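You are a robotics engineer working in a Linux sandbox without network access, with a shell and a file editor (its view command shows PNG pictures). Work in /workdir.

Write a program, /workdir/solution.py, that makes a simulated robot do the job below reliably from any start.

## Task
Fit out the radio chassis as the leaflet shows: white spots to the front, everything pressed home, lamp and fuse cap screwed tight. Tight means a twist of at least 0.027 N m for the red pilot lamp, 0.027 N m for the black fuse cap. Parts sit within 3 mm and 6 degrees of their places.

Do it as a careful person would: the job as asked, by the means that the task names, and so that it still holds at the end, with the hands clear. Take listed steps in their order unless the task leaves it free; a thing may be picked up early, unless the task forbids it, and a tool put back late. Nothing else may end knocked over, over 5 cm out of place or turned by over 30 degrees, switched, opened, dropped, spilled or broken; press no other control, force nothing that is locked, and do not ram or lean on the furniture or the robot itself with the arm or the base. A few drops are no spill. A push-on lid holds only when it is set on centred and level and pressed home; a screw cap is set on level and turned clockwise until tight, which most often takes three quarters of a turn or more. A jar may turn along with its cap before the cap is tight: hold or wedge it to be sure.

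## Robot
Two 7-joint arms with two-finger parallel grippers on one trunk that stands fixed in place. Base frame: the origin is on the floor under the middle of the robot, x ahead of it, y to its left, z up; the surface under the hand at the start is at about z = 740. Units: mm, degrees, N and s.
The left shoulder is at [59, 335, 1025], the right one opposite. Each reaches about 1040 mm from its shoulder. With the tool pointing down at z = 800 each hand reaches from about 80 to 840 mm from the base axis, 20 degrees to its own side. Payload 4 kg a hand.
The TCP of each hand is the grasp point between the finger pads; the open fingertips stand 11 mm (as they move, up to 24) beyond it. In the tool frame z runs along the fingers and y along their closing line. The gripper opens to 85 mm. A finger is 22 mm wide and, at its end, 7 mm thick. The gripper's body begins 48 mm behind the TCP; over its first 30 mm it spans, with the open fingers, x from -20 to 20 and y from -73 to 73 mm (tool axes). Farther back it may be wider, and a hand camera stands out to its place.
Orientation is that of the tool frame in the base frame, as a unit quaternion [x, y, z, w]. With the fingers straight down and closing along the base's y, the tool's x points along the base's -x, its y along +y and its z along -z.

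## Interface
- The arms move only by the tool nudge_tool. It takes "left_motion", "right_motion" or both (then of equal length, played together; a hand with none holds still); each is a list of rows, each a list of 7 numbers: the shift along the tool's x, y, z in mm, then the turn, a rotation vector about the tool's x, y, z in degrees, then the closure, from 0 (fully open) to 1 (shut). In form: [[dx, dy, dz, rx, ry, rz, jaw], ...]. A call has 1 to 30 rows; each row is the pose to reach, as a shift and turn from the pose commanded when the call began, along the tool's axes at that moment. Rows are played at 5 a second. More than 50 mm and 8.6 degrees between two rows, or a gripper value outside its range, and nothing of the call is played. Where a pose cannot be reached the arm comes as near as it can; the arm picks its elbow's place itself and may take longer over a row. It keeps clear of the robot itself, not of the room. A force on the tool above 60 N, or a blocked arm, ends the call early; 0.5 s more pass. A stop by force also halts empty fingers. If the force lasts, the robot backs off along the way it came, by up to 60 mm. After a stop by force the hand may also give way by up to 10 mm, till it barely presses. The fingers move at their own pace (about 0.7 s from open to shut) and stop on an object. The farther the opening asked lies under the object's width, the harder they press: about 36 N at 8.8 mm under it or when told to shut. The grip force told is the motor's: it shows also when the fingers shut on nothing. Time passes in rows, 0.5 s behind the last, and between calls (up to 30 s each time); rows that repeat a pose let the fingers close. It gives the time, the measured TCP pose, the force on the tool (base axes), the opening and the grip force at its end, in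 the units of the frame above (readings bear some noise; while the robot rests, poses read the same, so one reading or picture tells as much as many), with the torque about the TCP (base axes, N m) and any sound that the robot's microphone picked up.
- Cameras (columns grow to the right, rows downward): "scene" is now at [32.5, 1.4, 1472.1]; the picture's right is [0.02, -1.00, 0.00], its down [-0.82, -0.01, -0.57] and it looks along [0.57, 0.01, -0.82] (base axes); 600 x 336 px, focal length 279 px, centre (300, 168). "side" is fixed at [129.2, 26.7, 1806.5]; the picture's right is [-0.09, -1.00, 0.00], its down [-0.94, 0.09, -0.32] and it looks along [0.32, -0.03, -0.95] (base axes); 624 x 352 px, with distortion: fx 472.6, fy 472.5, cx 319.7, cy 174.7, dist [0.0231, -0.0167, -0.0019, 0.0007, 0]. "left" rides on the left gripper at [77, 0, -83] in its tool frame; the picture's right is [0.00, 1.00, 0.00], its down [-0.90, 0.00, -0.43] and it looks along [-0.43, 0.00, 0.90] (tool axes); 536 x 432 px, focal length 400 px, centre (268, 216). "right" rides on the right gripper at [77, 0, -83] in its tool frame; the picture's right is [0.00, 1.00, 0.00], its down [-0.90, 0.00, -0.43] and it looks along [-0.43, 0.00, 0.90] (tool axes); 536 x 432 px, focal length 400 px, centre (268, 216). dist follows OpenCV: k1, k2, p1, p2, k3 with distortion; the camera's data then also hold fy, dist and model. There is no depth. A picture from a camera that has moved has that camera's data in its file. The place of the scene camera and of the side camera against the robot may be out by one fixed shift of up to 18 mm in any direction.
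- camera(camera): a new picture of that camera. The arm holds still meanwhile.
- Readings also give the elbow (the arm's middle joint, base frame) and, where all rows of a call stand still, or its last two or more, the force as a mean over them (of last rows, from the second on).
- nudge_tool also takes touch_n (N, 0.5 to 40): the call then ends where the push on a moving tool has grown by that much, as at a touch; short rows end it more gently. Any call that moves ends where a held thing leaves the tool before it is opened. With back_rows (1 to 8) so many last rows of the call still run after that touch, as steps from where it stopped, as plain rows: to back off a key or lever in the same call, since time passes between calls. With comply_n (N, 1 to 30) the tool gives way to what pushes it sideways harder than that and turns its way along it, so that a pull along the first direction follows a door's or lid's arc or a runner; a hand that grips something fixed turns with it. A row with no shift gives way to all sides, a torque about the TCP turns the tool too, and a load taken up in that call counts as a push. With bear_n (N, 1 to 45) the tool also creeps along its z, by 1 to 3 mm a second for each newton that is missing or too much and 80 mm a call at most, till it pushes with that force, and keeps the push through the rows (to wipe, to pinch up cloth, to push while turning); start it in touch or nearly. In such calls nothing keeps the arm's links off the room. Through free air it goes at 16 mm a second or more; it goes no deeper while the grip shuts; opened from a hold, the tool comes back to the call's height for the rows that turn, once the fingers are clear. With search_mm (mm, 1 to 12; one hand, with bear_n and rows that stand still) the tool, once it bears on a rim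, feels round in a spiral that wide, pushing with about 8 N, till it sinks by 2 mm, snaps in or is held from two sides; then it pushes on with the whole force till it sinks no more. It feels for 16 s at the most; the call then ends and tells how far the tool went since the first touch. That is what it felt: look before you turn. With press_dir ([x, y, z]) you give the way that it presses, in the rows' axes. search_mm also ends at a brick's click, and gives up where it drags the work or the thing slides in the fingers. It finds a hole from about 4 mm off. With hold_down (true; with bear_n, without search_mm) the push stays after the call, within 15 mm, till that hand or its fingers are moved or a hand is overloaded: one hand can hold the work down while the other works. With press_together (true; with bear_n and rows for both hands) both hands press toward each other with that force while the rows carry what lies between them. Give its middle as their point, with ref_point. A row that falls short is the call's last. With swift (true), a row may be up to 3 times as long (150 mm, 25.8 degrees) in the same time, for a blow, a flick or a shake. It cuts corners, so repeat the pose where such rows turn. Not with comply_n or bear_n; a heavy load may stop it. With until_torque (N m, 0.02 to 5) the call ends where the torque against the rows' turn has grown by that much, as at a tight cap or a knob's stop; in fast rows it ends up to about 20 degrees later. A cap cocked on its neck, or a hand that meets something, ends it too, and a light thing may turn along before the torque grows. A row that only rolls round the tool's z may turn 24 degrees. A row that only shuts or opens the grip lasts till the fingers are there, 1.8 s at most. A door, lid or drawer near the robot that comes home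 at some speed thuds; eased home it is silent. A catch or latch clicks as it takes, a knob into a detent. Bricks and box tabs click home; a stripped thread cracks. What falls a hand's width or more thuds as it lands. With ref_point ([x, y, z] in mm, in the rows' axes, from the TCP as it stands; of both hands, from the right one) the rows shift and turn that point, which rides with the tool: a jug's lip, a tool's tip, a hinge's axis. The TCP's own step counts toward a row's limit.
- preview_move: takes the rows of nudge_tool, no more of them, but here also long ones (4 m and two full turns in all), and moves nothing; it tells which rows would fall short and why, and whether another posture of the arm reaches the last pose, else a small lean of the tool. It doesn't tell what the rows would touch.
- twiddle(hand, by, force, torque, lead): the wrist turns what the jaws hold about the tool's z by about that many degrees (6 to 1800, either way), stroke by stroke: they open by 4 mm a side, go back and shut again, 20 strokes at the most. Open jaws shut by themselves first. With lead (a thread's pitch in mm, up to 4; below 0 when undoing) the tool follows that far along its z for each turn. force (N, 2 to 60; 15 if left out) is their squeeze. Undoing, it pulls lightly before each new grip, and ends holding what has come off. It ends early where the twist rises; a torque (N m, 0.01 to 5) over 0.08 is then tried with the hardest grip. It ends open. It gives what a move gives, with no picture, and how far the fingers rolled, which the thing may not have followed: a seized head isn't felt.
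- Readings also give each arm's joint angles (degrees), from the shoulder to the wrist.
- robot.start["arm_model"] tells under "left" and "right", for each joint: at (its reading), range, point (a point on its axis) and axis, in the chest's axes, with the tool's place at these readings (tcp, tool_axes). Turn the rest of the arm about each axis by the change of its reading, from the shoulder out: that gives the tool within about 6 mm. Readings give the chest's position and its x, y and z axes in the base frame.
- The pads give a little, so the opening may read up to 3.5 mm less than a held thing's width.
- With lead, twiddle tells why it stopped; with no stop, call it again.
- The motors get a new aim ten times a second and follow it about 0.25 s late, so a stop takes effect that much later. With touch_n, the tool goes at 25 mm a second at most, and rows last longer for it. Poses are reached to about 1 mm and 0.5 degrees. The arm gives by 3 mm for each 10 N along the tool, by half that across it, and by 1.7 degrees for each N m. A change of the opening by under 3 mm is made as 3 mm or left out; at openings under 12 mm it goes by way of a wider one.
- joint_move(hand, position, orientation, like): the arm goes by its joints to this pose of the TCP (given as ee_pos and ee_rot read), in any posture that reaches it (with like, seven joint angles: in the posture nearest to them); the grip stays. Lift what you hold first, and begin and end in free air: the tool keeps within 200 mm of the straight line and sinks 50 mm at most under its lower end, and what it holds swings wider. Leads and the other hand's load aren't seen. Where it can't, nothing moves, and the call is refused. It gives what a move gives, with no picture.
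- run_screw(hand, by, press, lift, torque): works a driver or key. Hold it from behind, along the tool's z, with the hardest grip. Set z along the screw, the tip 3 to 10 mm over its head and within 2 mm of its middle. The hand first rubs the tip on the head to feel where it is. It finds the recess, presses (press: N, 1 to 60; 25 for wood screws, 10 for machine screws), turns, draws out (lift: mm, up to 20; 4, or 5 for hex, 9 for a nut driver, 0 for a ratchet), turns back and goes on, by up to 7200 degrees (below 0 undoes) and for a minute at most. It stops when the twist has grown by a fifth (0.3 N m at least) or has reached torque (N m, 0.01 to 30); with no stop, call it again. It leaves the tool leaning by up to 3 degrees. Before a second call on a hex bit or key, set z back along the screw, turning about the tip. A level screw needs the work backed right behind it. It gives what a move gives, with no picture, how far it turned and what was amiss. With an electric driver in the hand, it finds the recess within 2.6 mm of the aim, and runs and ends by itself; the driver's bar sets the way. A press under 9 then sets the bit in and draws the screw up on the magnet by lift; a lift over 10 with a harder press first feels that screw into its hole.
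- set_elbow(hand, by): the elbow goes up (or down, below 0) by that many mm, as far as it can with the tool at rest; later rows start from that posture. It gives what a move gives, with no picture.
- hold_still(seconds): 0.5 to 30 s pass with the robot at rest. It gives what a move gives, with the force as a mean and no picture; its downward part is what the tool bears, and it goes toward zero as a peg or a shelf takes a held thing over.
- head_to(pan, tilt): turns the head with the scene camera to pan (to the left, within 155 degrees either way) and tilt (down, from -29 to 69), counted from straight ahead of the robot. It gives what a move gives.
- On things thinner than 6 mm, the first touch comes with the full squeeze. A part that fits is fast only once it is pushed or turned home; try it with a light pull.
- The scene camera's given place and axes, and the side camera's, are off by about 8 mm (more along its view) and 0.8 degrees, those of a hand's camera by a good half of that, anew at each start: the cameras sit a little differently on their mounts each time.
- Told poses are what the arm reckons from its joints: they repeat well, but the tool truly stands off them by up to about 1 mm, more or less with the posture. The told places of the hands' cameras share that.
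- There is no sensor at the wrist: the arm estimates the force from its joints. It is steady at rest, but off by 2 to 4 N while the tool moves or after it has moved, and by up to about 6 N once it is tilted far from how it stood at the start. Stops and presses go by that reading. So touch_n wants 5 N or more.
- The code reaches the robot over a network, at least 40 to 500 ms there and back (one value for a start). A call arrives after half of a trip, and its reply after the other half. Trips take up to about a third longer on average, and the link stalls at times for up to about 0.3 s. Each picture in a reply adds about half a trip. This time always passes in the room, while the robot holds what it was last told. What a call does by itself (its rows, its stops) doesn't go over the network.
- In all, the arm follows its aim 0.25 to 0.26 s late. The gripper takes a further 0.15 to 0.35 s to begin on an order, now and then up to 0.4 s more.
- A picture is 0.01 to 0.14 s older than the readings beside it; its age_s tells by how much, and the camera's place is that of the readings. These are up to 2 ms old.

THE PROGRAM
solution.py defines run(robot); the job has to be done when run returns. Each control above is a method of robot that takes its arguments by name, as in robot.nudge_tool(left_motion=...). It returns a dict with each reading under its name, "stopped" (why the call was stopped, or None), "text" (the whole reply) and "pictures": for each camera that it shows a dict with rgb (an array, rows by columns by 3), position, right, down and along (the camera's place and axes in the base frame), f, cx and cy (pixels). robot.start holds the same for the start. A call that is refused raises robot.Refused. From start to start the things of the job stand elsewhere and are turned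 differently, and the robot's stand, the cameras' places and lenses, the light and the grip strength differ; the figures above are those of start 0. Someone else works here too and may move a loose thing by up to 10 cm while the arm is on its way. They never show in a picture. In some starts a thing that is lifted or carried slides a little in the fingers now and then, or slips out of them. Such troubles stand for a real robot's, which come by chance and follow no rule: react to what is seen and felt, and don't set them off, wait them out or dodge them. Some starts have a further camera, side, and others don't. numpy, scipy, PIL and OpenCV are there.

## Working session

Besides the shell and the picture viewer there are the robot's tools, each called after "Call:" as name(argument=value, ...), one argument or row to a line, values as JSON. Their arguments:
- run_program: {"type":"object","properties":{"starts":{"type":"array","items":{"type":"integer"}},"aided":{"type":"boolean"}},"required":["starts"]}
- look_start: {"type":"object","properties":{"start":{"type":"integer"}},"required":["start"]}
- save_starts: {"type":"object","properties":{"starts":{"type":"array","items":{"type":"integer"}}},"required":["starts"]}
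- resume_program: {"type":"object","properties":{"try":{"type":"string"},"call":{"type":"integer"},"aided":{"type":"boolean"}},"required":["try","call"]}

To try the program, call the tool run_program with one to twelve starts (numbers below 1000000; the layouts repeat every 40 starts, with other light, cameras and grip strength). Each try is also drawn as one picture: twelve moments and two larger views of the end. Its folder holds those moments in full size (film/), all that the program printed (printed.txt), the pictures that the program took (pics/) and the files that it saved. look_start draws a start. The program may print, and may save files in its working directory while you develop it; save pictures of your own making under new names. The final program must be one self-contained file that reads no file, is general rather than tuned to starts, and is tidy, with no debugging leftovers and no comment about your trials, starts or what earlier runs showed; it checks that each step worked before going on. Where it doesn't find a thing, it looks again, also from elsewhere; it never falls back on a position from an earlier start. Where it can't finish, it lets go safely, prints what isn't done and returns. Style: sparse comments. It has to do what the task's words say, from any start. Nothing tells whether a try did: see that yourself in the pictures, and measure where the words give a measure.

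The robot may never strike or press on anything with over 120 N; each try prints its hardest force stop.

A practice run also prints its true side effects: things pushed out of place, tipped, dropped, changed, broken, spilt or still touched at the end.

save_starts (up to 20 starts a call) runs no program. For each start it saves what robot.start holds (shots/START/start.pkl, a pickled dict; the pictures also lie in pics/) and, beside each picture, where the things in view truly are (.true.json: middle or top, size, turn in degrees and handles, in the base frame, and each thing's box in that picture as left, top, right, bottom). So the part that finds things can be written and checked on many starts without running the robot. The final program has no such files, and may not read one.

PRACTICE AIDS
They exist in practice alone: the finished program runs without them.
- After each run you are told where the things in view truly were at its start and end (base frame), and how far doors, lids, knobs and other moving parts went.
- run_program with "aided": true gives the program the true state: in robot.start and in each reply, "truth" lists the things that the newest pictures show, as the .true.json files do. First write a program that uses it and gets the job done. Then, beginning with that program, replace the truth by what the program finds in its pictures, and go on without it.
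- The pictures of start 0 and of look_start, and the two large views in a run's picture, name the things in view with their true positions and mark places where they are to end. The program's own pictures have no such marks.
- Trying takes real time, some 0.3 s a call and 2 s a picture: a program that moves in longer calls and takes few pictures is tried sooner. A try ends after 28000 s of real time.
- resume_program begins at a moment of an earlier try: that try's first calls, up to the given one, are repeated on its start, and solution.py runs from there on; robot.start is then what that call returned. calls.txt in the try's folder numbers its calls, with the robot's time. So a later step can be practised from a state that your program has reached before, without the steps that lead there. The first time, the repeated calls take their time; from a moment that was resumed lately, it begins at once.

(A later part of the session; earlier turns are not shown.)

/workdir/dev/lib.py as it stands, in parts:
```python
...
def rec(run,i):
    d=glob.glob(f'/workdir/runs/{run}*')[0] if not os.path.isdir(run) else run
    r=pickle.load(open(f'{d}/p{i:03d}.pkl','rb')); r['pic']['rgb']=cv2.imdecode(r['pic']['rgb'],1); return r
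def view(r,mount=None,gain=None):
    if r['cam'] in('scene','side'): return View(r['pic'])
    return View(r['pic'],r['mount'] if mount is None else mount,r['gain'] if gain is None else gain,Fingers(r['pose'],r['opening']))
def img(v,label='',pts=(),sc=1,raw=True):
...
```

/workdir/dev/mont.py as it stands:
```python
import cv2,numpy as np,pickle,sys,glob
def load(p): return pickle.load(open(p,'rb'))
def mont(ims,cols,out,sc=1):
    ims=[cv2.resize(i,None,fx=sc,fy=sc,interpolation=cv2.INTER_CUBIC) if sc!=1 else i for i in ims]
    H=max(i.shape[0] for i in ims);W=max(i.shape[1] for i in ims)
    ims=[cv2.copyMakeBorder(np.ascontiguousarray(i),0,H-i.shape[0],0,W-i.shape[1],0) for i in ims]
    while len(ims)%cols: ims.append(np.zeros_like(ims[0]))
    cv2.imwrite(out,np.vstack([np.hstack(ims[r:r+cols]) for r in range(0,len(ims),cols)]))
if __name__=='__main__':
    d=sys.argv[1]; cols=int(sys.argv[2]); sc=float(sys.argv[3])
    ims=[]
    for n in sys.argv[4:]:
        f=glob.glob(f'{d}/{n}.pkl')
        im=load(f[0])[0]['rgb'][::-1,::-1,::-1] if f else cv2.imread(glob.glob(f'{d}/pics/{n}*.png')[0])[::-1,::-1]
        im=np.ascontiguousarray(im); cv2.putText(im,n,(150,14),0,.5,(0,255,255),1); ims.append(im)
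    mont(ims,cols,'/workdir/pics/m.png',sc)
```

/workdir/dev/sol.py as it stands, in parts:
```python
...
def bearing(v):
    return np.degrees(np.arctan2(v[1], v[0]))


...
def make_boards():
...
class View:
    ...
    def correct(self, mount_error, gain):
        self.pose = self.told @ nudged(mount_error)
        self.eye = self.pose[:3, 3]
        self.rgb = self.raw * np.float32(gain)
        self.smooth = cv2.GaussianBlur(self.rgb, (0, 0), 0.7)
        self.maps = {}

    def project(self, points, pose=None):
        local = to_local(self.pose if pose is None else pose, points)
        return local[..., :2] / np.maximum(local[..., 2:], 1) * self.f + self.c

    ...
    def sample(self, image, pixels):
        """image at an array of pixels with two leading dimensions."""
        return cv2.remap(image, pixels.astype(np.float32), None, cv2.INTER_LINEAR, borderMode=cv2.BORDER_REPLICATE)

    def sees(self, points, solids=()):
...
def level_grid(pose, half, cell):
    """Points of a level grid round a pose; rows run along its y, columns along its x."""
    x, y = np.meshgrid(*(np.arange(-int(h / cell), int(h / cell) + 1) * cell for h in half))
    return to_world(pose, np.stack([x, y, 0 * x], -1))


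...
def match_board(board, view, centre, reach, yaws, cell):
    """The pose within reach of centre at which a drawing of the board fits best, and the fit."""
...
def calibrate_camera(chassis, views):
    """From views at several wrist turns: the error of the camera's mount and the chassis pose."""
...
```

View /workdir/pics/m.png

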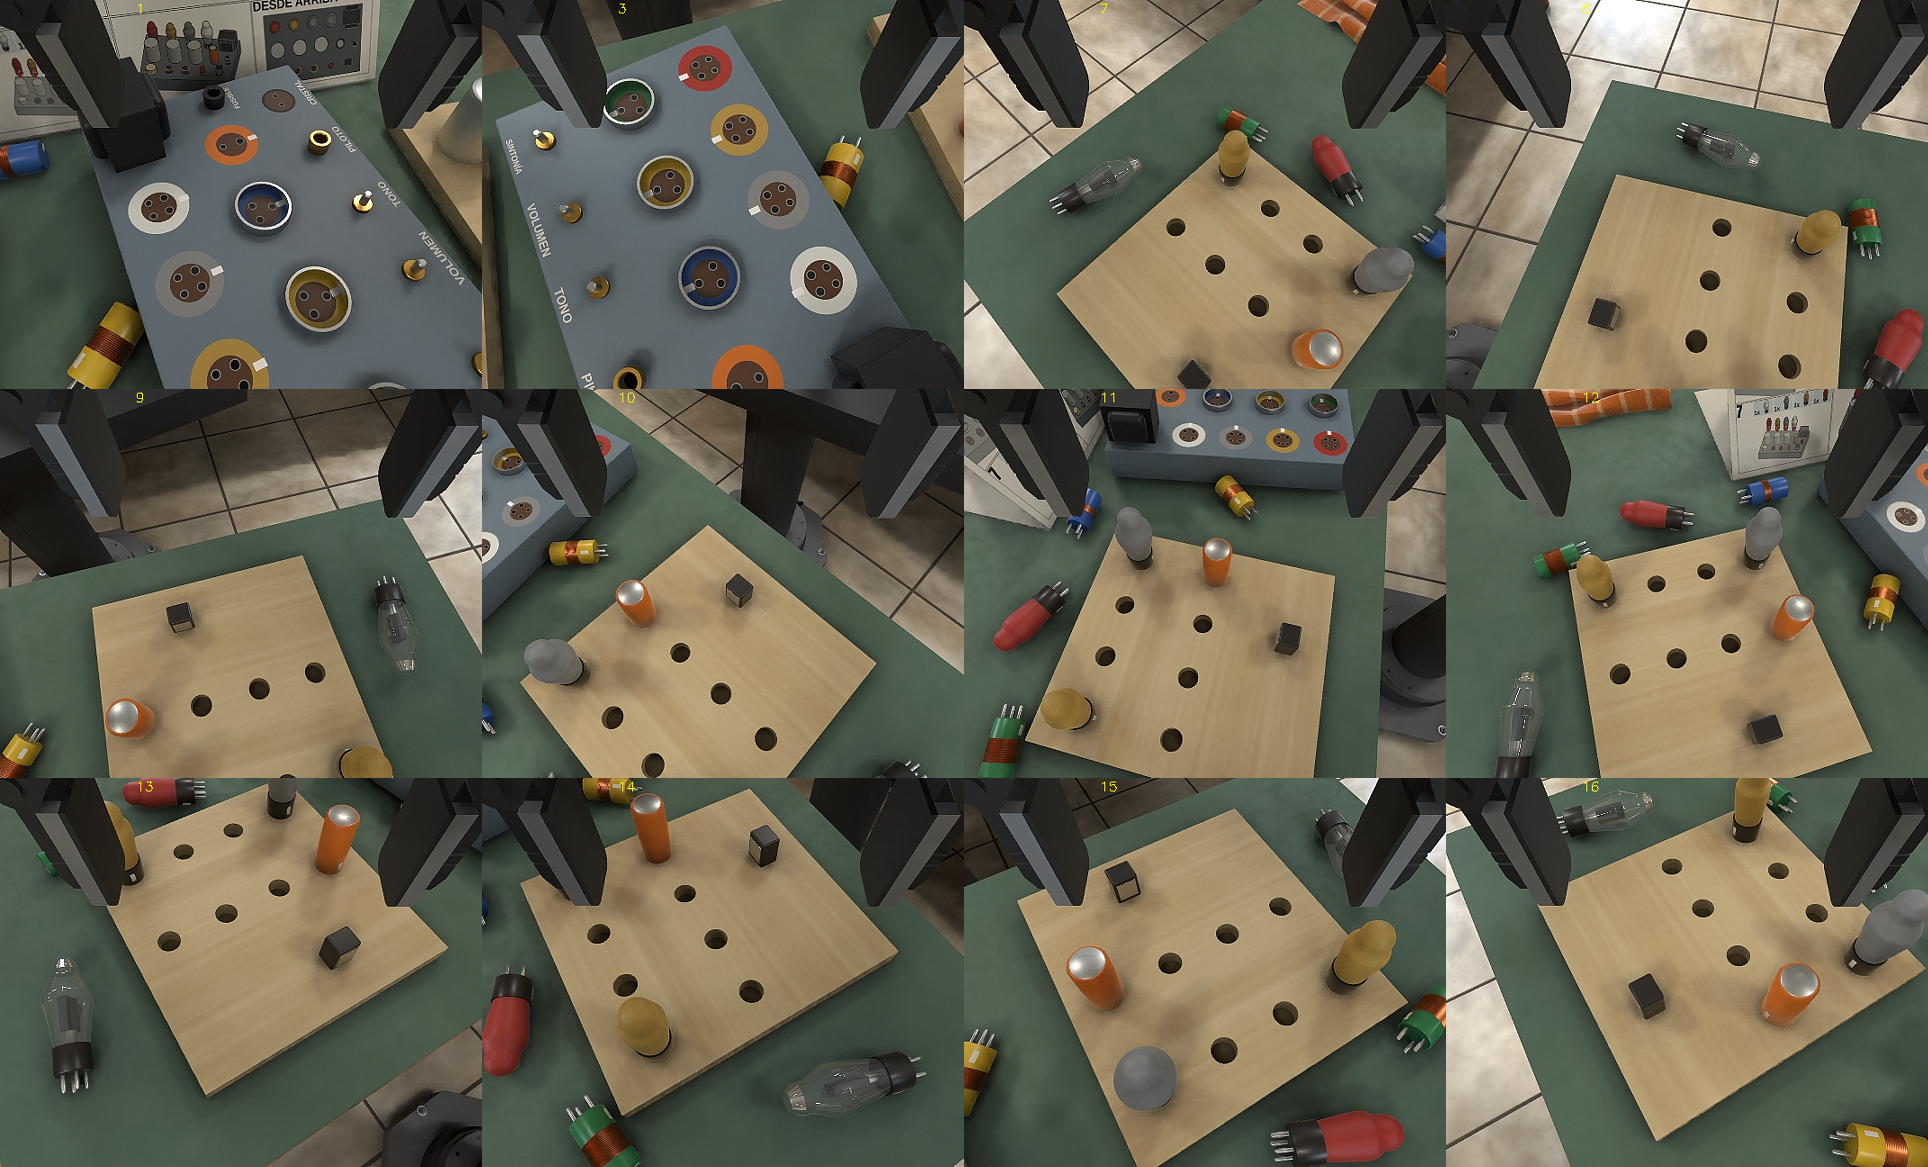

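Call:
run_program(
  starts=[73,76,44,42,56,63,66,70,49,67,79,58],
  aided=true,
)

```text
start 73: the program ran to its end; ended at 110 s after 56 calls; force stops 0; side effects: none; picture: runs/012_start73/film.png
truly, at the start (base frame, mm): radio chassis middle [540.0, -81.0, 793.0], turned -89.0 degrees; black fuse cap middle [512.0, -424.0, 762.0], turned -88.0 degrees; red pilot lamp middle [510.0, -344.0, 764.0], turned -88.0 degrees; tuning knob middle [431.0, -387.0, 768.0], turned -88.0 degrees; small radio knob middle [428.0, -307.0, 768.0], turned -88.0 degrees; small radio knob middle [434.0, -467.0, 768.0], turned -88.0 degrees; black crystal holder middle [486.0, 98.0, 760.0], turned 64.0 degrees; orange capacitor middle [365.0, 38.0, 755.0], turned 115.0 degrees; green plug-in coil middle [674.0, 386.0, 754.0], turned -100.0 degrees; yellow plug-in coil middle [493.0, 208.0, 778.0], turned -89.0 degrees; blue plug-in coil middle [490.0, 328.0, 778.0], turned -89.0 degrees; screening can middle [598.0, -301.0, 791.0], turned -88.0 degrees; screening can middle [601.0, -381.0, 791.0], turned -88.0 degrees; screening can middle [603.0, -461.0, 791.0], turned -88.0 degrees; red radio valve middle [583.0, 210.0, 793.0], turned -89.0 degrees; gold radio valve middle [679.0, 273.0, 756.0], turned 14.0 degrees
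truly, at the end (base frame, mm): radio chassis middle [540.0, -81.0, 793.0], turned -89.0 degrees; black fuse cap middle [512.0, -424.0, 762.0], turned -88.0 degrees; red pilot lamp middle [510.0, -344.0, 764.0], turned -88.0 degrees; tuning knob middle [431.0, -387.0, 768.0], turned -88.0 degrees; small radio knob middle [428.0, -307.0, 768.0], turned -88.0 degrees; small radio knob middle [434.0, -467.0, 768.0], turned -88.0 degrees; black crystal holder middle [486.0, 98.0, 760.0], turned 64.0 degrees; orange capacitor middle [365.0, 38.0, 755.0], turned 115.0 degrees; green plug-in coil middle [674.0, 386.0, 754.0], turned -100.0 degrees; yellow plug-in coil middle [493.0, 208.0, 778.0], turned -89.0 degrees; blue plug-in coil middle [490.0, 328.0, 778.0], turned -89.0 degrees; screening can middle [598.0, -301.0, 791.0], turned -88.0 degrees; screening can middle [601.0, -381.0, 791.0], turned -88.0 degrees; screening can middle [603.0, -461.0, 791.0], turned -88.0 degrees; red radio valve middle [583.0, 210.0, 793.0], turned -89.0 degrees; gold radio valve middle [679.0, 273.0, 756.0], turned 14.0 degrees
real 132 cpu 2 pics 26

start 76: the program ran to its end; ended at 89 s after 56 calls; force stops 0; side effects: none; picture: runs/012_start76/film.png
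truly, at the start (base frame, mm): radio chassis middle [611.0, -25.0, 793.0], turned -94.0 degrees; black fuse cap middle [518.0, -380.0, 762.0], turned -97.0 degrees; red pilot lamp middle [528.0, -301.0, 764.0], turned -97.0 degrees; tuning knob middle [444.0, -330.0, 768.0], turned -97.0 degrees; small radio knob middle [454.0, -251.0, 768.0], turned -97.0 degrees; small radio knob middle [434.0, -410.0, 768.0], turned -97.0 degrees; black crystal holder middle [494.0, 195.0, 756.0], turned 1.0 degrees; orange capacitor middle [605.0, 166.0, 774.0], turned -95.0 degrees; green plug-in coil middle [663.0, 333.0, 778.0], turned -101.0 degrees; yellow plug-in coil middle [651.0, 275.0, 778.0], turned -101.0 degrees; blue plug-in coil middle [857.0, 276.0, 754.0], turned -11.0 degrees; screening can middle [622.0, -272.0, 791.0], turned -97.0 degrees; screening can middle [612.0, -351.0, 791.0], turned -97.0 degrees; screening can middle [602.0, -431.0, 791.0], turned -97.0 degrees; red radio valve middle [821.0, 178.0, 756.0], turned 6.0 degrees; gold radio valve middle [763.0, 374.0, 793.0], turned -101.0 degrees
truly, at the end (base frame, mm): radio chassis middle [611.0, -25.0, 793.0], turned -94.0 degrees; black fuse cap middle [518.0, -380.0, 762.0], turned -97.0 degrees; red pilot lamp middle [528.0, -301.0, 764.0], turned -97.0 degrees; tuning knob middle [444.0, -330.0, 768.0], turned -97.0 degrees; small radio knob middle [454.0, -251.0, 768.0], turned -97.0 degrees; small radio knob middle [434.0, -410.0, 768.0], turned -97.0 degrees; black crystal holder middle [494.0, 195.0, 756.0], turned 1.0 degrees; orange capacitor middle [605.0, 166.0, 774.0], turned -95.0 degrees; green plug-in coil middle [663.0, 333.0, 778.0], turned -101.0 degrees; yellow plug-in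 coil middle [651.0, 275.0, 778.0], turned -101.0 degrees; blue plug-in coil middle [857.0, 276.0, 754.0], turned -11.0 degrees; screening can middle [622.0, -272.0, 791.0], turned -97.0 degrees; screening can middle [612.0, -351.0, 791.0], turned -97.0 degrees; screening can middle [602.0, -431.0, 791.0], turned -97.0 degrees; red radio valve middle [821.0, 178.0, 756.0], turned 6.0 degrees; gold radio valve middle [763.0, 374.0, 793.0], turned -101.0 degrees
real 107 cpu 2 pics 26

start 44: the program ran to its end; ended at 116 s after 56 calls; force stops 0; side effects: none; picture: runs/012_start44/film.png
truly, at the start (base frame, mm): radio chassis middle [572.0, -77.0, 793.0], turned -78.0 degrees; black fuse cap middle [596.0, -439.0, 762.0], turned -78.0 degrees; red pilot lamp middle [579.0, -361.0, 764.0], turned -78.0 degrees; tuning knob middle [509.0, -416.0, 768.0], turned -78.0 degrees; small radio knob middle [493.0, -338.0, 768.0], turned -78.0 degrees; small radio knob middle [526.0, -495.0, 768.0], turned -78.0 degrees; black crystal holder middle [466.0, 255.0, 768.0], turned -88.0 degrees; orange capacitor middle [663.0, 169.0, 755.0], turned -180.0 degrees; green plug-in coil middle [549.0, 387.0, 772.0], turned 97.0 degrees; yellow plug-in coil middle [473.0, 198.0, 778.0], turned -78.0 degrees; blue plug-in coil middle [316.0, 158.0, 754.0], turned 16.0 degrees; screening can middle [659.0, -303.0, 791.0], turned -78.0 degrees; screening can middle [676.0, -382.0, 791.0], turned -78.0 degrees; screening can middle [692.0, -460.0, 791.0], turned -78.0 degrees; red radio valve middle [561.0, 217.0, 793.0], turned -78.0 degrees; gold radio valve middle [630.0, 400.0, 756.0], turned -113.0 degrees
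truly, at the end (base frame, mm): radio chassis middle [572.0, -77.0, 793.0], turned -78.0 degrees; black fuse cap middle [596.0, -439.0, 762.0], turned -78.0 degrees; red pilot lamp middle [579.0, -361.0, 764.0], turned -78.0 degrees; tuning knob middle [509.0, -416.0, 768.0], turned -78.0 degrees; small radio knob middle [493.0, -338.0, 768.0], turned -78.0 degrees; small radio knob middle [526.0, -495.0, 768.0], turned -78.0 degrees; black crystal holder middle [466.0, 255.0, 768.0], turned -88.0 degrees; orange capacitor middle [663.0, 169.0, 755.0], turned -180.0 degrees; green plug-in coil middle [549.0, 387.0, 772.0], turned 97.0 degrees; yellow plug-in coil middle [473.0, 198.0, 778.0], turned -78.0 degrees; blue plug-in coil middle [316.0, 158.0, 754.0], turned 16.0 degrees; screening can middle [659.0, -303.0, 791.0], turned -78.0 degrees; screening can middle [676.0, -382.0, 791.0], turned -78.0 degrees; screening can middle [692.0, -460.0, 791.0], turned -78.0 degrees; red radio valve middle [561.0, 217.0, 793.0], turned -78.0 degrees; gold radio valve middle [630.0, 400.0, 756.0], turned -113.0 degrees
real 135 cpu 2 pics 26

start 42: the program ran to its end; ended at 106 s after 56 calls; force stops 0; side effects: none; picture: runs/012_start42/film.png
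truly, at the start (base frame, mm): radio chassis middle [529.0, -34.0, 793.0], turned 2.0 degrees; black fuse cap middle [569.0, -358.0, 762.0], turned -84.0 degrees; red pilot lamp middle [561.0, -279.0, 764.0], turned -84.0 degrees; tuning knob middle [485.0, -326.0, 768.0], turned -84.0 degrees; small radio knob middle [477.0, -247.0, 768.0], turned -84.0 degrees; small radio knob middle [494.0, -406.0, 768.0], turned -84.0 degrees; black crystal holder middle [321.0, 149.0, 750.0], turned 45.0 degrees; orange capacitor middle [507.0, 167.0, 755.0], turned -83.0 degrees; green plug-in coil middle [440.0, 340.0, 778.0], turned -79.0 degrees; yellow plug-in coil middle [451.0, 281.0, 778.0], turned -79.0 degrees; blue plug-in coil middle [429.0, 399.0, 778.0], turned -79.0 degrees; screening can middle [646.0, -230.0, 791.0], turned -84.0 degrees; screening can middle [655.0, -309.0, 791.0], turned -84.0 degrees; screening can middle [663.0, -389.0, 791.0], turned -84.0 degrees; red radio valve middle [647.0, 197.0, 756.0], turned -142.0 degrees; gold radio valve middle [515.0, 514.0, 756.0], turned 111.0 degrees
truly, at the end (base frame, mm): radio chassis middle [529.0, -34.0, 793.0], turned 2.0 degrees; black fuse cap middle [569.0, -358.0, 762.0], turned -84.0 degrees; red pilot lamp middle [561.0, -279.0, 764.0], turned -84.0 degrees; tuning knob middle [485.0, -326.0, 768.0], turned -84.0 degrees; small radio knob middle [477.0, -247.0, 768.0], turned -84.0 degrees; small radio knob middle [494.0, -406.0, 768.0], turned -84.0 degrees; black crystal holder middle [321.0, 149.0, 750.0], turned 45.0 degrees; orange capacitor middle [507.0, 167.0, 755.0], turned -83.0 degrees; green plug-in coil middle [440.0, 340.0, 778.0], turned -79.0 degrees; yellow plug-in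 coil middle [451.0, 281.0, 778.0], turned -79.0 degrees; blue plug-in coil middle [429.0, 399.0, 778.0], turned -79.0 degrees; screening can middle [646.0, -230.0, 791.0], turned -84.0 degrees; screening can middle [655.0, -309.0, 791.0], turned -84.0 degrees; screening can middle [663.0, -389.0, 791.0], turned -84.0 degrees; red radio valve middle [647.0, 197.0, 756.0], turned -142.0 degrees; gold radio valve middle [515.0, 514.0, 756.0], turned 111.0 degrees
real 123 cpu 2 pics 26

start 56: the program ran to its end; ended at 110 s after 56 calls; force stops 0; side effects: none; picture: runs/012_start56/film.png
truly, at the start (base frame, mm): radio chassis middle [594.0, -31.0, 793.0], turned -170.0 degrees; black fuse cap middle [663.0, -355.0, 762.0], turned -73.0 degrees; red pilot lamp middle [640.0, -278.0, 764.0], turned -73.0 degrees; tuning knob middle [575.0, -340.0, 768.0], turned -73.0 degrees; small radio knob middle [552.0, -263.0, 768.0], turned -73.0 degrees; small radio knob middle [597.0, -416.0, 768.0], turned -73.0 degrees; black crystal holder middle [498.0, 287.0, 768.0], turned -20.0 degrees; orange capacitor middle [540.0, 144.0, 755.0], turned -170.0 degrees; green plug-in coil middle [481.0, 340.0, 778.0], turned -76.0 degrees; yellow plug-in coil middle [323.0, 317.0, 754.0], turned 172.0 degrees; blue plug-in coil middle [466.0, 398.0, 778.0], turned -76.0 degrees; screening can middle [715.0, -214.0, 791.0], turned -73.0 degrees; screening can middle [738.0, -291.0, 791.0], turned -73.0 degrees; screening can middle [760.0, -368.0, 791.0], turned -73.0 degrees; red radio valve middle [438.0, 481.0, 756.0], turned 74.0 degrees; gold radio valve middle [635.0, 474.0, 756.0], turned 4.0 degrees
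truly, at the end (base frame, mm): radio chassis middle [594.0, -31.0, 793.0], turned -170.0 degrees; black fuse cap middle [663.0, -355.0, 762.0], turned -73.0 degrees; red pilot lamp middle [640.0, -278.0, 764.0], turned -73.0 degrees; tuning knob middle [575.0, -340.0, 768.0], turned -73.0 degrees; small radio knob middle [552.0, -263.0, 768.0], turned -73.0 degrees; small radio knob middle [597.0, -416.0, 768.0], turned -73.0 degrees; black crystal holder middle [498.0, 287.0, 768.0], turned -20.0 degrees; orange capacitor middle [540.0, 144.0, 755.0], turned -170.0 degrees; green plug-in coil middle [481.0, 340.0, 778.0], turned -76.0 degrees; yellow plug-in coil middle [323.0, 317.0, 754.0], turned 172.0 degrees; blue plug-in coil middle [466.0, 398.0, 778.0], turned -76.0 degrees; screening can middle [715.0, -214.0, 791.0], turned -73.0 degrees; screening can middle [738.0, -291.0, 791.0], turned -73.0 degrees; screening can middle [760.0, -368.0, 791.0], turned -73.0 degrees; red radio valve middle [438.0, 481.0, 756.0], turned 74.0 degrees; gold radio valve middle [635.0, 474.0, 756.0], turned 4.0 degrees
real 130 cpu 2 pics 26

start 63: the program ran to its end; ended at 92 s after 56 calls; force stops 0; side effects: none; picture: runs/012_start63/film.png
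truly, at the start (base frame, mm): radio chassis middle [573.0, -8.0, 793.0], turned 68.0 degrees; black fuse cap middle [475.0, -356.0, 762.0], turned -103.0 degrees; red pilot lamp middle [493.0, -278.0, 764.0], turned -103.0 degrees; tuning knob middle [406.0, -299.0, 768.0], turned -103.0 degrees; small radio knob middle [424.0, -221.0, 768.0], turned -103.0 degrees; small radio knob middle [388.0, -377.0, 768.0], turned -103.0 degrees; black crystal holder middle [540.0, 305.0, 768.0], turned -104.0 degrees; orange capacitor middle [493.0, 392.0, 755.0], turned -26.0 degrees; green plug-in coil middle [642.0, 341.0, 778.0], turned -104.0 degrees; yellow plug-in coil middle [627.0, 283.0, 778.0], turned -104.0 degrees; blue plug-in coil middle [648.0, 487.0, 754.0], turned -117.0 degrees; screening can middle [589.0, -259.0, 791.0], turned -103.0 degrees; screening can middle [571.0, -337.0, 791.0], turned -103.0 degrees; screening can middle [553.0, -415.0, 791.0], turned -103.0 degrees; red radio valve middle [760.0, 117.0, 756.0], turned 179.0 degrees; gold radio valve middle [744.0, 378.0, 793.0], turned -104.0 degrees
truly, at the end (base frame, mm): radio chassis middle [573.0, -8.0, 793.0], turned 68.0 degrees; black fuse cap middle [475.0, -356.0, 762.0], turned -103.0 degrees; red pilot lamp middle [493.0, -278.0, 764.0], turned -103.0 degrees; tuning knob middle [406.0, -299.0, 768.0], turned -103.0 degrees; small radio knob middle [424.0, -221.0, 768.0], turned -103.0 degrees; small radio knob middle [388.0, -377.0, 768.0], turned -103.0 degrees; black crystal holder middle [540.0, 305.0, 768.0], turned -104.0 degrees; orange capacitor middle [493.0, 392.0, 755.0], turned -26.0 degrees; green plug-in coil middle [642.0, 341.0, 778.0], turned -104.0 degrees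; yellow plug-in coil middle [627.0, 283.0, 778.0], turned -104.0 degrees; blue plug-in coil middle [648.0, 487.0, 754.0], turned -117.0 degrees; screening can middle [589.0, -259.0, 791.0], turned -103.0 degrees; screening can middle [571.0, -337.0, 791.0], turned -103.0 degrees; screening can middle [553.0, -415.0, 791.0], turned -103.0 degrees; red radio valve middle [760.0, 117.0, 756.0], turned 179.0 degrees; gold radio valve middle [744.0, 378.0, 793.0], turned -104.0 degrees
real 113 cpu 2 pics 26

start 66: the program ran to its end; ended at 101 s after 56 calls; force stops 0; side effects: none; picture: runs/012_start66/film.png
truly, at the start (base frame, mm): radio chassis middle [578.0, -41.0, 793.0], turned 107.0 degrees; black fuse cap middle [613.0, -396.0, 762.0], turned -75.0 degrees; red pilot lamp middle [592.0, -319.0, 764.0], turned -75.0 degrees; tuning knob middle [525.0, -378.0, 768.0], turned -75.0 degrees; small radio knob middle [505.0, -301.0, 768.0], turned -75.0 degrees; small radio knob middle [546.0, -455.0, 768.0], turned -75.0 degrees; black crystal holder middle [335.0, 132.0, 756.0], turned -64.0 degrees; orange capacitor middle [477.0, 184.0, 782.0], turned -77.0 degrees; green plug-in coil middle [597.0, 367.0, 754.0], turned 3.0 degrees; yellow plug-in coil middle [463.0, 242.0, 778.0], turned -77.0 degrees; blue plug-in coil middle [436.0, 359.0, 778.0], turned -77.0 degrees; screening can middle [669.0, -257.0, 791.0], turned -75.0 degrees; screening can middle [690.0, -334.0, 791.0], turned -75.0 degrees; screening can middle [710.0, -412.0, 791.0], turned -75.0 degrees; red radio valve middle [650.0, 205.0, 756.0], turned -138.0 degrees; gold radio valve middle [658.0, 280.0, 756.0], turned -77.0 degrees
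truly, at the end (base frame, mm): radio chassis middle [578.0, -41.0, 793.0], turned 107.0 degrees; black fuse cap middle [613.0, -396.0, 762.0], turned -75.0 degrees; red pilot lamp middle [592.0, -319.0, 764.0], turned -75.0 degrees; tuning knob middle [525.0, -378.0, 768.0], turned -75.0 degrees; small radio knob middle [505.0, -301.0, 768.0], turned -75.0 degrees; small radio knob middle [546.0, -455.0, 768.0], turned -75.0 degrees; black crystal holder middle [335.0, 132.0, 756.0], turned -64.0 degrees; orange capacitor middle [477.0, 184.0, 782.0], turned -77.0 degrees; green plug-in coil middle [597.0, 367.0, 754.0], turned 3.0 degrees; yellow plug-in coil middle [463.0, 242.0, 778.0], turned -77.0 degrees; blue plug-in coil middle [436.0, 359.0, 778.0], turned -77.0 degrees; screening can middle [669.0, -257.0, 791.0], turned -75.0 degrees; screening can middle [690.0, -334.0, 791.0], turned -75.0 degrees; screening can middle [710.0, -412.0, 791.0], turned -75.0 degrees; red radio valve middle [650.0, 205.0, 756.0], turned -138.0 degrees; gold radio valve middle [658.0, 280.0, 756.0], turned -77.0 degrees
real 123 cpu 2 pics 26

start 70: the program ran to its end; ended at 103 s after 56 calls; force stops 0; side effects: none; picture: runs/012_start70/film.png
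truly, at the start (base frame, mm): radio chassis middle [678.0, -17.0, 793.0], turned -85.0 degrees; black fuse cap middle [672.0, -366.0, 762.0], turned -83.0 degrees; red pilot lamp middle [663.0, -287.0, 764.0], turned -83.0 degrees; tuning knob middle [588.0, -336.0, 768.0], turned -83.0 degrees; small radio knob middle [578.0, -257.0, 768.0], turned -83.0 degrees; small radio knob middle [598.0, -415.0, 768.0], turned -83.0 degrees; black crystal holder middle [614.0, 276.0, 768.0], turned -163.0 degrees; orange capacitor middle [619.0, 209.0, 782.0], turned -85.0 degrees; green plug-in coil middle [609.0, 328.0, 778.0], turned -85.0 degrees; yellow plug-in coil middle [511.0, 482.0, 754.0], turned -117.0 degrees; blue plug-in coil middle [600.0, 481.0, 754.0], turned -88.0 degrees; screening can middle [747.0, -236.0, 791.0], turned -83.0 degrees; screening can middle [757.0, -316.0, 791.0], turned -83.0 degrees; screening can middle [766.0, -395.0, 791.0], turned -83.0 degrees; red radio valve middle [704.0, 276.0, 793.0], turned -85.0 degrees; gold radio valve middle [694.0, 395.0, 793.0], turned -85.0 degrees
truly, at the end (base frame, mm): radio chassis middle [678.0, -17.0, 793.0], turned -85.0 degrees; black fuse cap middle [672.0, -366.0, 762.0], turned -83.0 degrees; red pilot lamp middle [663.0, -287.0, 764.0], turned -83.0 degrees; tuning knob middle [588.0, -336.0, 768.0], turned -83.0 degrees; small radio knob middle [578.0, -257.0, 768.0], turned -83.0 degrees; small radio knob middle [598.0, -415.0, 768.0], turned -83.0 degrees; black crystal holder middle [614.0, 276.0, 768.0], turned -163.0 degrees; orange capacitor middle [619.0, 209.0, 782.0], turned -85.0 degrees; green plug-in coil middle [609.0, 328.0, 778.0], turned -85.0 degrees; yellow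 plug-in coil middle [511.0, 482.0, 754.0], turned -117.0 degrees; blue plug-in coil middle [600.0, 481.0, 754.0], turned -88.0 degrees; screening can middle [747.0, -236.0, 791.0], turned -83.0 degrees; screening can middle [757.0, -316.0, 791.0], turned -83.0 degrees; screening can middle [766.0, -395.0, 791.0], turned -83.0 degrees; red radio valve middle [704.0, 276.0, 793.0], turned -85.0 degrees; gold radio valve middle [694.0, 395.0, 793.0], turned -85.0 degrees
real 125 cpu 2 pics 26

start 49: the program ran to its end; ended at 91 s after 56 calls; force stops 0; side effects: none; picture: runs/012_start49/film.png
truly, at the start (base frame, mm): radio chassis middle [557.0, -4.0, 793.0], turned -97.0 degrees; black fuse cap middle [486.0, -371.0, 762.0], turned -92.0 degrees; red pilot lamp middle [489.0, -291.0, 764.0], turned -92.0 degrees; tuning knob middle [408.0, -328.0, 768.0], turned -92.0 degrees; small radio knob middle [411.0, -248.0, 768.0], turned -92.0 degrees; small radio knob middle [405.0, -408.0, 768.0], turned -92.0 degrees; black crystal holder middle [437.0, 151.0, 750.0], turned 154.0 degrees; orange capacitor middle [512.0, 490.0, 755.0], turned -69.0 degrees; green plug-in coil middle [387.0, 217.0, 754.0], turned -16.0 degrees; yellow plug-in coil middle [551.0, 288.0, 778.0], turned -97.0 degrees; blue plug-in coil middle [396.0, 420.0, 754.0], turned 176.0 degrees; screening can middle [581.0, -255.0, 791.0], turned -92.0 degrees; screening can middle [578.0, -335.0, 791.0], turned -92.0 degrees; screening can middle [574.0, -415.0, 791.0], turned -92.0 degrees; red radio valve middle [640.0, 278.0, 793.0], turned -97.0 degrees; gold radio valve middle [642.0, 508.0, 756.0], turned 83.0 degrees
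truly, at the end (base frame, mm): radio chassis middle [557.0, -4.0, 793.0], turned -97.0 degrees; black fuse cap middle [486.0, -371.0, 762.0], turned -92.0 degrees; red pilot lamp middle [489.0, -291.0, 764.0], turned -92.0 degrees; tuning knob middle [408.0, -328.0, 768.0], turned -92.0 degrees; small radio knob middle [411.0, -248.0, 768.0], turned -92.0 degrees; small radio knob middle [405.0, -408.0, 768.0], turned -92.0 degrees; black crystal holder middle [437.0, 151.0, 750.0], turned 154.0 degrees; orange capacitor middle [512.0, 490.0, 755.0], turned -69.0 degrees; green plug-in coil middle [387.0, 217.0, 754.0], turned -16.0 degrees; yellow plug-in coil middle [551.0, 288.0, 778.0], turned -97.0 degrees; blue plug-in coil middle [396.0, 420.0, 754.0], turned 176.0 degrees; screening can middle [581.0, -255.0, 791.0], turned -92.0 degrees; screening can middle [578.0, -335.0, 791.0], turned -92.0 degrees; screening can middle [574.0, -415.0, 791.0], turned -92.0 degrees; red radio valve middle [640.0, 278.0, 793.0], turned -97.0 degrees; gold radio valve middle [642.0, 508.0, 756.0], turned 83.0 degrees
real 114 cpu 2 pics 26

start 67: the program ran to its end; ended at 115 s after 57 calls; force stops 0; side effects: none; picture: runs/012_start67/film.png
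truly, at the start (base frame, mm): radio chassis middle [465.0, 5.0, 793.0], turned -89.0 degrees; black fuse cap middle [424.0, -349.0, 762.0], turned -93.0 degrees; red pilot lamp middle [428.0, -270.0, 764.0], turned -93.0 degrees; tuning knob middle [346.0, -306.0, 768.0], turned -93.0 degrees; small radio knob middle [350.0, -226.0, 768.0], turned -93.0 degrees; small radio knob middle [343.0, -386.0, 768.0], turned -93.0 degrees; black crystal holder middle [258.0, 282.0, 750.0], turned 14.0 degrees; orange capacitor middle [422.0, 234.0, 782.0], turned -89.0 degrees; green plug-in coil middle [498.0, 573.0, 754.0], turned -118.0 degrees; yellow plug-in coil middle [421.0, 294.0, 778.0], turned -89.0 degrees; blue plug-in coil middle [430.0, 479.0, 754.0], turned 41.0 degrees; screening can middle [520.0, -234.0, 791.0], turned -93.0 degrees; screening can middle [516.0, -314.0, 791.0], turned -93.0 degrees; screening can middle [513.0, -394.0, 791.0], turned -93.0 degrees; red radio valve middle [594.0, 397.0, 756.0], turned 2.0 degrees; gold radio valve middle [252.0, 373.0, 756.0], turned -175.0 degrees
truly, at the end (base frame, mm): radio chassis middle [465.0, 5.0, 793.0], turned -89.0 degrees; black fuse cap middle [424.0, -349.0, 762.0], turned -93.0 degrees; red pilot lamp middle [428.0, -270.0, 764.0], turned -93.0 degrees; tuning knob middle [346.0, -306.0, 768.0], turned -93.0 degrees; small radio knob middle [350.0, -226.0, 768.0], turned -93.0 degrees; small radio knob middle [343.0, -386.0, 768.0], turned -93.0 degrees; black crystal holder middle [258.0, 282.0, 750.0], turned 14.0 degrees; orange capacitor middle [422.0, 234.0, 782.0], turned -89.0 degrees; green plug-in coil middle [498.0, 573.0, 754.0], turned -118.0 degrees; yellow plug-in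 coil middle [421.0, 294.0, 778.0], turned -89.0 degrees; blue plug-in coil middle [430.0, 479.0, 754.0], turned 41.0 degrees; screening can middle [520.0, -234.0, 791.0], turned -93.0 degrees; screening can middle [516.0, -314.0, 791.0], turned -93.0 degrees; screening can middle [513.0, -394.0, 791.0], turned -93.0 degrees; red radio valve middle [594.0, 397.0, 756.0], turned 2.0 degrees; gold radio valve middle [252.0, 373.0, 756.0], turned -175.0 degrees
real 135 cpu 2 pics 26

start 79: the program ran to its end; ended at 93 s after 56 calls; force stops 0; side effects: none; picture: runs/012_start79/film.png
truly, at the start (base frame, mm): radio chassis middle [435.0, 37.0, 793.0], turned -89.0 degrees; black fuse cap middle [407.0, -340.0, 762.0], turned -88.0 degrees; red pilot lamp middle [404.0, -260.0, 764.0], turned -88.0 degrees; tuning knob middle [326.0, -303.0, 768.0], turned -88.0 degrees; small radio knob middle [323.0, -223.0, 768.0], turned -88.0 degrees; small radio knob middle [328.0, -383.0, 768.0], turned -88.0 degrees; black crystal holder middle [336.0, 514.0, 750.0], turned -104.0 degrees; orange capacitor middle [392.0, 266.0, 782.0], turned -89.0 degrees; green plug-in coil middle [390.0, 386.0, 778.0], turned -89.0 degrees; yellow plug-in coil middle [391.0, 326.0, 778.0], turned -89.0 degrees; blue plug-in coil middle [389.0, 446.0, 778.0], turned -89.0 degrees; screening can middle [493.0, -218.0, 791.0], turned -88.0 degrees; screening can middle [496.0, -298.0, 791.0], turned -88.0 degrees; screening can middle [498.0, -378.0, 791.0], turned -88.0 degrees; red radio valve middle [563.0, 333.0, 756.0], turned 16.0 degrees; gold radio valve middle [479.0, 448.0, 793.0], turned -89.0 degrees
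truly, at the end (base frame, mm): radio chassis middle [435.0, 37.0, 793.0], turned -89.0 degrees; black fuse cap middle [407.0, -340.0, 762.0], turned -88.0 degrees; red pilot lamp middle [404.0, -260.0, 764.0], turned -88.0 degrees; tuning knob middle [326.0, -303.0, 768.0], turned -88.0 degrees; small radio knob middle [323.0, -223.0, 768.0], turned -88.0 degrees; small radio knob middle [328.0, -383.0, 768.0], turned -88.0 degrees; black crystal holder middle [336.0, 514.0, 750.0], turned -104.0 degrees; orange capacitor middle [392.0, 266.0, 782.0], turned -89.0 degrees; green plug-in coil middle [390.0, 386.0, 778.0], turned -89.0 degrees; yellow plug-in coil middle [391.0, 326.0, 778.0], turned -89.0 degrees; blue plug-in coil middle [389.0, 446.0, 778.0], turned -89.0 degrees; screening can middle [493.0, -218.0, 791.0], turned -88.0 degrees; screening can middle [496.0, -298.0, 791.0], turned -88.0 degrees; screening can middle [498.0, -378.0, 791.0], turned -88.0 degrees; red radio valve middle [563.0, 333.0, 756.0], turned 16.0 degrees; gold radio valve middle [479.0, 448.0, 793.0], turned -89.0 degrees
real 118 cpu 2 pics 26

start 58: the program ran to its end; ended at 105 s after 57 calls; force stops 0; side effects: none; picture: runs/012_start58/film.png
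truly, at the start (base frame, mm): radio chassis middle [484.0, -159.0, 793.0], turned -97.0 degrees; black fuse cap middle [394.0, -512.0, 762.0], turned -96.0 degrees; red pilot lamp middle [402.0, -433.0, 764.0], turned -96.0 degrees; tuning knob middle [318.0, -465.0, 768.0], turned -96.0 degrees; small radio knob middle [326.0, -385.0, 768.0], turned -96.0 degrees; small radio knob middle [311.0, -544.0, 768.0], turned -96.0 degrees; black crystal holder middle [327.0, 221.0, 750.0], turned 134.0 degrees; orange capacitor middle [471.0, 74.0, 782.0], turned -97.0 degrees; green plug-in coil middle [485.0, 193.0, 778.0], turned -97.0 degrees; yellow plug-in coil middle [527.0, 318.0, 754.0], turned 62.0 degrees; blue plug-in coil middle [407.0, 342.0, 754.0], turned 77.0 degrees; screening can middle [495.0, -402.0, 791.0], turned -96.0 degrees; screening can middle [488.0, -481.0, 791.0], turned -96.0 degrees; screening can middle [480.0, -561.0, 791.0], turned -96.0 degrees; red radio valve middle [567.0, 123.0, 793.0], turned -97.0 degrees; gold radio valve middle [581.0, 243.0, 793.0], turned -97.0 degrees
truly, at the end (base frame, mm): radio chassis middle [484.0, -159.0, 793.0], turned -97.0 degrees; black fuse cap middle [394.0, -512.0, 762.0], turned -96.0 degrees; red pilot lamp middle [402.0, -433.0, 764.0], turned -96.0 degrees; tuning knob middle [318.0, -465.0, 768.0], turned -96.0 degrees; small radio knob middle [326.0, -385.0, 768.0], turned -96.0 degrees; small radio knob middle [311.0, -544.0, 768.0], turned -96.0 degrees; black crystal holder middle [327.0, 221.0, 750.0], turned 134.0 degrees; orange capacitor middle [471.0, 74.0, 782.0], turned -97.0 degrees; green plug-in coil middle [485.0, 193.0, 778.0], turned -97.0 degrees; yellow plug-in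 coil middle [527.0, 318.0, 754.0], turned 62.0 degrees; blue plug-in coil middle [407.0, 342.0, 754.0], turned 77.0 degrees; screening can middle [495.0, -402.0, 791.0], turned -96.0 degrees; screening can middle [488.0, -481.0, 791.0], turned -96.0 degrees; screening can middle [480.0, -561.0, 791.0], turned -96.0 degrees; red radio valve middle [567.0, 123.0, 793.0], turned -97.0 degrees; gold radio valve middle [581.0, 243.0, 793.0], turned -97.0 degrees
real 122 cpu 2 pics 26
```

```bash
cd /workdir; grep -l joint runs/012*/log.txt; grep -h -B2 joint runs/012*/log.txt | cut -c1-250
```

```text
runs/012_start67/log.txt
#3 PIC0 scene
#4 t=14 l nudge18  p=461.1,38.7,1010.8 a=-0,-0,-131 w=85.2 F=-2,-1,1 q=176,-53,91,79,53,95,55  
#5 t=21 l joint0  p=463.9,6.0,943.9 a=0,0,-135 w=85.2 F=-2,-1,2 q=38,33,-2,80,1,67,96  
```

```bash
cd /workdir; head -4 runs/012_start67/log.txt | cut -c1-200; python3 -c "
import pickle,numpy as np
for s in range(0,40,3):
    d=pickle.load(open(f'shots/{s}/start.pkl','rb')); print(s,np.round(d['left_ee_pos']),np.round(d['left_joint angles']),np.round(d['right_ee_pos']),np.round(d['right_joint angles']))
print(d['arm_model']['left']['range'])
"; cat > dev/t_cal.py <<'EOF'
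from lib import *
for run in sorted(glob.glob('runs/01[12]_*')):
    ch,rack,tray=make_boards(); r0=rec(run,0); T={t['name']:t for t in r0['truth']}
    p0,_=match_board(ch,view(r0),(560,0),350,range(0,360,5),6)
    for ids in ([1,2,3,4,5,6],[17,18,19,20,21,22]):
        vs=[view(rec(run,i)) for i in ids]; t=time.time()
        ch.pose,sc=match_board(ch,vs[0],p0[:3,3],60,bearing(p0[:3,0])+np.arange(-8,8.1,2),3)
        m,p,res=calibrate_camera(ch,vs); t=time.time()-t
        m4,p4,res4=calibrate_camera(ch,vs[:4])
        cols=[]
        for v in vs:
            v.correct(m,np.ones(3)); g=level_grid(p,ch.half-5,6); cols.append(np.median(v.sample(v.rgb,v.project(g))[v.sees(g)],0))
        print(run[-2:],round(sc,2),m,round(res,2),'d4',m4-m,(p[:3,3]-T['radio chassis']['centre'])[:2],np.median(cols,0).round(),np.ptp(np.array(cols)[:,1]).round(),round(t,1))
EOF
python3 dev/t_cal.py
```

```text
#1 t=4 l nudge17  p=379.8,620.6,1009.9 a=-0,0,-60 w=85.2 F=-2,-0,1 q=89,-41,97,92,41,84,65  
#2 t=8 r nudge15  p=379.6,-619.9,1010.6 a=0,0,120 w=85.2 F=-1,-0,-2 q=-43,19,-0,90,0,71,162  
#3 PIC0 scene
#4 t=14 l nudge18  p=461.1,38.7,1010.8 a=-0,-0,-131 w=85.2 F=-2,-1,1 q=176,-53,91,79,53,95,55  
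0 [ 501.  210. 1017.] [-13.  28. -44.  84.  19.  76. 148.] [ 502. -207. 1006.] [-13.  29. -45.  85.  21.  75. 146.]
3 [ 416.  196. 1081.] [ -8.  12. -36.  89.   7.  81. 152.] [ 422. -182. 1070.] [-23.  22. -64.  88.  20.  83. 138.]
6 [ 490.  235. 1040.] [-19.  26. -48.  84.  19.  79. 150.] [ 403. -221. 1098.] [-36.  17. -71.  89.  16.  86. 145.]
9 [ 485.  245. 1033.] [-30.  34. -70.  86.  32.  83. 139.] [ 419. -190. 1079.] [-11.  14. -41.  88.   9.  82. 149.]
12 [ 489.  236. 1037.] [-18.  25. -47.  84.  18.  78. 151.] [ 421. -184. 1075.] [-10.  15. -41.  88.  10.  81. 148.]
15 [ 503.  295. 1055.] [-33.  31. -64.  81.  28.  85. 151.] [ 444. -118. 1096.] [  9.  20. -29.  76.   9.  87. 143.]
18 [ 376.   -4. 1015.] [ 49.  22.   3.  85.  -1.  73. 135.] [ 529. -425. 1045.] [  24.   32.   63.   78.  -29.   86. -143.]
21 [ 490.  236. 1041.] [-15.  24. -42.  84.  16.  78. 153.] [ 482. -251. 1016.] [-31.  33. -69.  89.  32.  80. 140.]
24 [ 433.  155. 1067.] [ -1.  17. -36.  85.  10.  80. 145.] [ 452. -303. 1082.] [-46.  29. -80.  86.  29.  89. 146.]
27 [ 475.  264. 1078.] [-31.  26. -62.  82.  23.  86. 149.] [ 501. -211. 1059.] [-16.  28. -52.  78.  22.  84. 146.]
30 [ 496.  221. 1006.] [-19.  30. -53.  86.  25.  76. 144.] [ 425. -177. 1078.] [ -8.  16. -40.  86.  10.  82. 147.]
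33 [ 445.  116. 1081.] [ 15.  19. -21.  78.   7.  84. 145.] [ 392. -239. 1111.] [129. -30.  78.  92.  29.  94. 130.]
36 [ 512.  181. 1029.] [ -6.  29. -41.  78.  19.  79. 146.] [ 492. -232. 1012.] [-27.  35. -67.  87.  32.  80. 138.]
39 [ 473.  270. 1006.] [-38.  47. -91.  92.  47.  89. 126.] [ 522. -148. 1024.] [ -0.  31. -37.  75.  19.  80. 144.]
[[-175.0, 175.0], [-126.0, 126.0], [-175.0, 175.0], [2.0, 145.0], [-175.0, 175.0], [-117.0, 117.0], [-175.0, 175.0]]
53 0.39 [ 3.08 -1.29 -2.05 -0.25  0.06 -0.27] 0.11 d4 [-0.54 -0.16  0.01 -0.03  0.17 -0.32] [0.19 0.5 ] [ 94. 102. 106.] 10.0 0.6
53 0.5 [-2.72 -1.55  4.02 -0.18 -0.07  0.05] 0.15 d4 [ 2.71 -0.26  0.01 -0.04 -0.87  1.78] [0.35 0.3 ] [78. 83. 84.] 26.0 0.5
62 0.34 [-3.01 -0.61  6.92 -0.71  0.28 -0.18] 0.31 d4 [ 1.38  0.81  0.02  0.21 -0.45  0.79] [-0.06  0.27] [85. 91. 95.] 14.0 0.5
62 0.42 [ 1.79  0.43 -2.7  -0.27 -0.6   0.21] 0.25 d4 [-19.46   1.77   0.79   0.57   6.2  -12.98] [-0.41 -0.07] [87. 92. 94.] 13.0 0.5
42 0.51 [ 0.03 -3.23 -2.28  0.41 -0.18  0.35] 0.18 d4 [10.65  0.64  0.28  0.21 -3.25  6.92] [-0.03 -0.3 ] [102. 102. 100.] 8.0 0.5
42 0.49 [4.24 3.96 0.01 0.07 0.12 0.16] 0.16 d4 [ 9.43  0.77  0.58  0.1  -3.16  6.64] [ 0.35 -0.34] [82. 83. 80.] 12.0 0.5
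44 0.51 [-3.9  -1.78 -2.02 -0.59  0.32 -0.01] 0.23 d4 [ 7.45 -0.35  0.07 -0.   -2.38  4.81] [-0.13  0.05] [87. 91. 91.] 13.0 0.5
44 0.51 [-0.11  0.46  7.57 -0.18 -0.17  0.23] 0.24 d4 [14.44  1.66  0.6   0.51 -4.85 10.13] [-0.63 -0.19] [85. 82. 80.] 16.0 0.5
49 0.6 [-1.41 -3.22  3.07  0.1   0.09 -0.12] 0.29 d4 [-39.02  10.43   4.76   3.24  12.49 -28.1 ] [-0.   -0.19] [ 92.  98. 101.] 16.0 0.5
49 0.53 [-3.34  7.06  8.79 -0.07 -0.55  0.51] 0.29 d4 [ 41.63  11.25   5.17   5.05 -14.85  34.33] [-0.32  0.74] [91. 95. 97.] 12.0 0.5
56 0.39 [-0.4  -3.14  4.4   0.28 -0.02  0.06] 0.18 d4 [-1.86 -0.37  0.01 -0.08  0.57 -1.07] [ 0.74 -0.  ] [89. 95. 96.] 13.0 0.5
56 0.57 [-0.05 -1.6   2.62  0.01  0.31 -0.55] 0.24 d4 [28.27  5.4   2.35  1.55 -9.05 19.55] [ 0.2  -0.35] [92. 97. 97.] 14.0 0.5
58 0.61 [-4.18  0.02  1.67  0.48  0.11  0.06] 0.24 d4 [ 42.85   8.93   4.59   3.62 -13.72  31.25] [ 0.82 -0.11] [88. 85. 83.] 9.0 0.5
58 0.56 [ 1.74 -1.02 -0.19  0.11 -0.2   0.04] 0.29 d4 [ 1.52  0.39 -0.01  0.08 -0.49  1.08] [-0.89 -0.44] [84. 91. 94.] 17.0 0.5
63 0.56 [ 0.57 -3.05 -1.26 -0.15 -0.34 -0.11] 0.28 d4 [ 45.41  13.3    6.48   4.33 -14.46  32.57] [ 0.58 -0.09] [87. 91. 93.] 12.0 0.5
63 0.4 [-1.47 -1.01  3.1   0.01 -0.08  0.63] 0.3 d4 [-3.21  0.34 -0.02  0.06  1.   -1.92] [ 0.54 -0.04] [72. 78. 80.] 12.0 0.5
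66 0.49 [-0.36  2.75 -0.12 -0.09  0.12 -0.01] 0.28 d4 [ 0.42 -0.31  0.05 -0.07 -0.12  0.18] [-0.56 -0.37] [73. 87. 93.] 15.0 0.5
66 0.53 [-0.05  0.67  8.13  0.01  0.44  0.11] 0.32 d4 [-46.59  14.08   7.     5.31  15.7  -36.43] [0.05 0.06] [76. 79. 79.] 9.0 0.5
67 0.58 [-1.68 -4.48 -8.23 -0.15  0.15  0.05] 0.15 d4 [14.05  0.45  0.44  0.19 -4.17  8.64] [-0.01 -0.5 ] [ 93.  99. 101.] 17.0 0.5
67 0.57 [ 3.15 -1.32  0.4  -0.08 -0.31 -0.04] 0.19 d4 [-4.83 -0.24 -0.02 -0.02  1.48 -2.99] [-0.39  0.26] [97. 97. 96.] 13.0 0.5Traceback (most recent call last):
  File "/workdir/dev/t_cal.py", line 9, in <module>
    m4,p4,res4=calibrate_camera(ch,vs[:4])
               ~~~~~~~~~~~~~~~~^^^^^^^^^^^
  File "/workdir/dev/sol.py", line 646, in calibrate_camera
    raise Trouble("the chassis is not clear in the hand camera")
sol.Trouble: the chassis is not clear in the hand camera
```

```bash
cd /workdir; cat > /tmp/a.py <<'EOF'
import sys;sys.path.insert(0,'dev')
from lib import *
ims=[img(view(rec('011_start53',i)),i) for i in (0,11,12)]+[img(view(rec('012_start70',i)),i) for i in (0,1,17)]
mont(ims,3,'pics/m.png',1.1)
EOF
python3 /tmp/a.py
```

```text
(no output)
```

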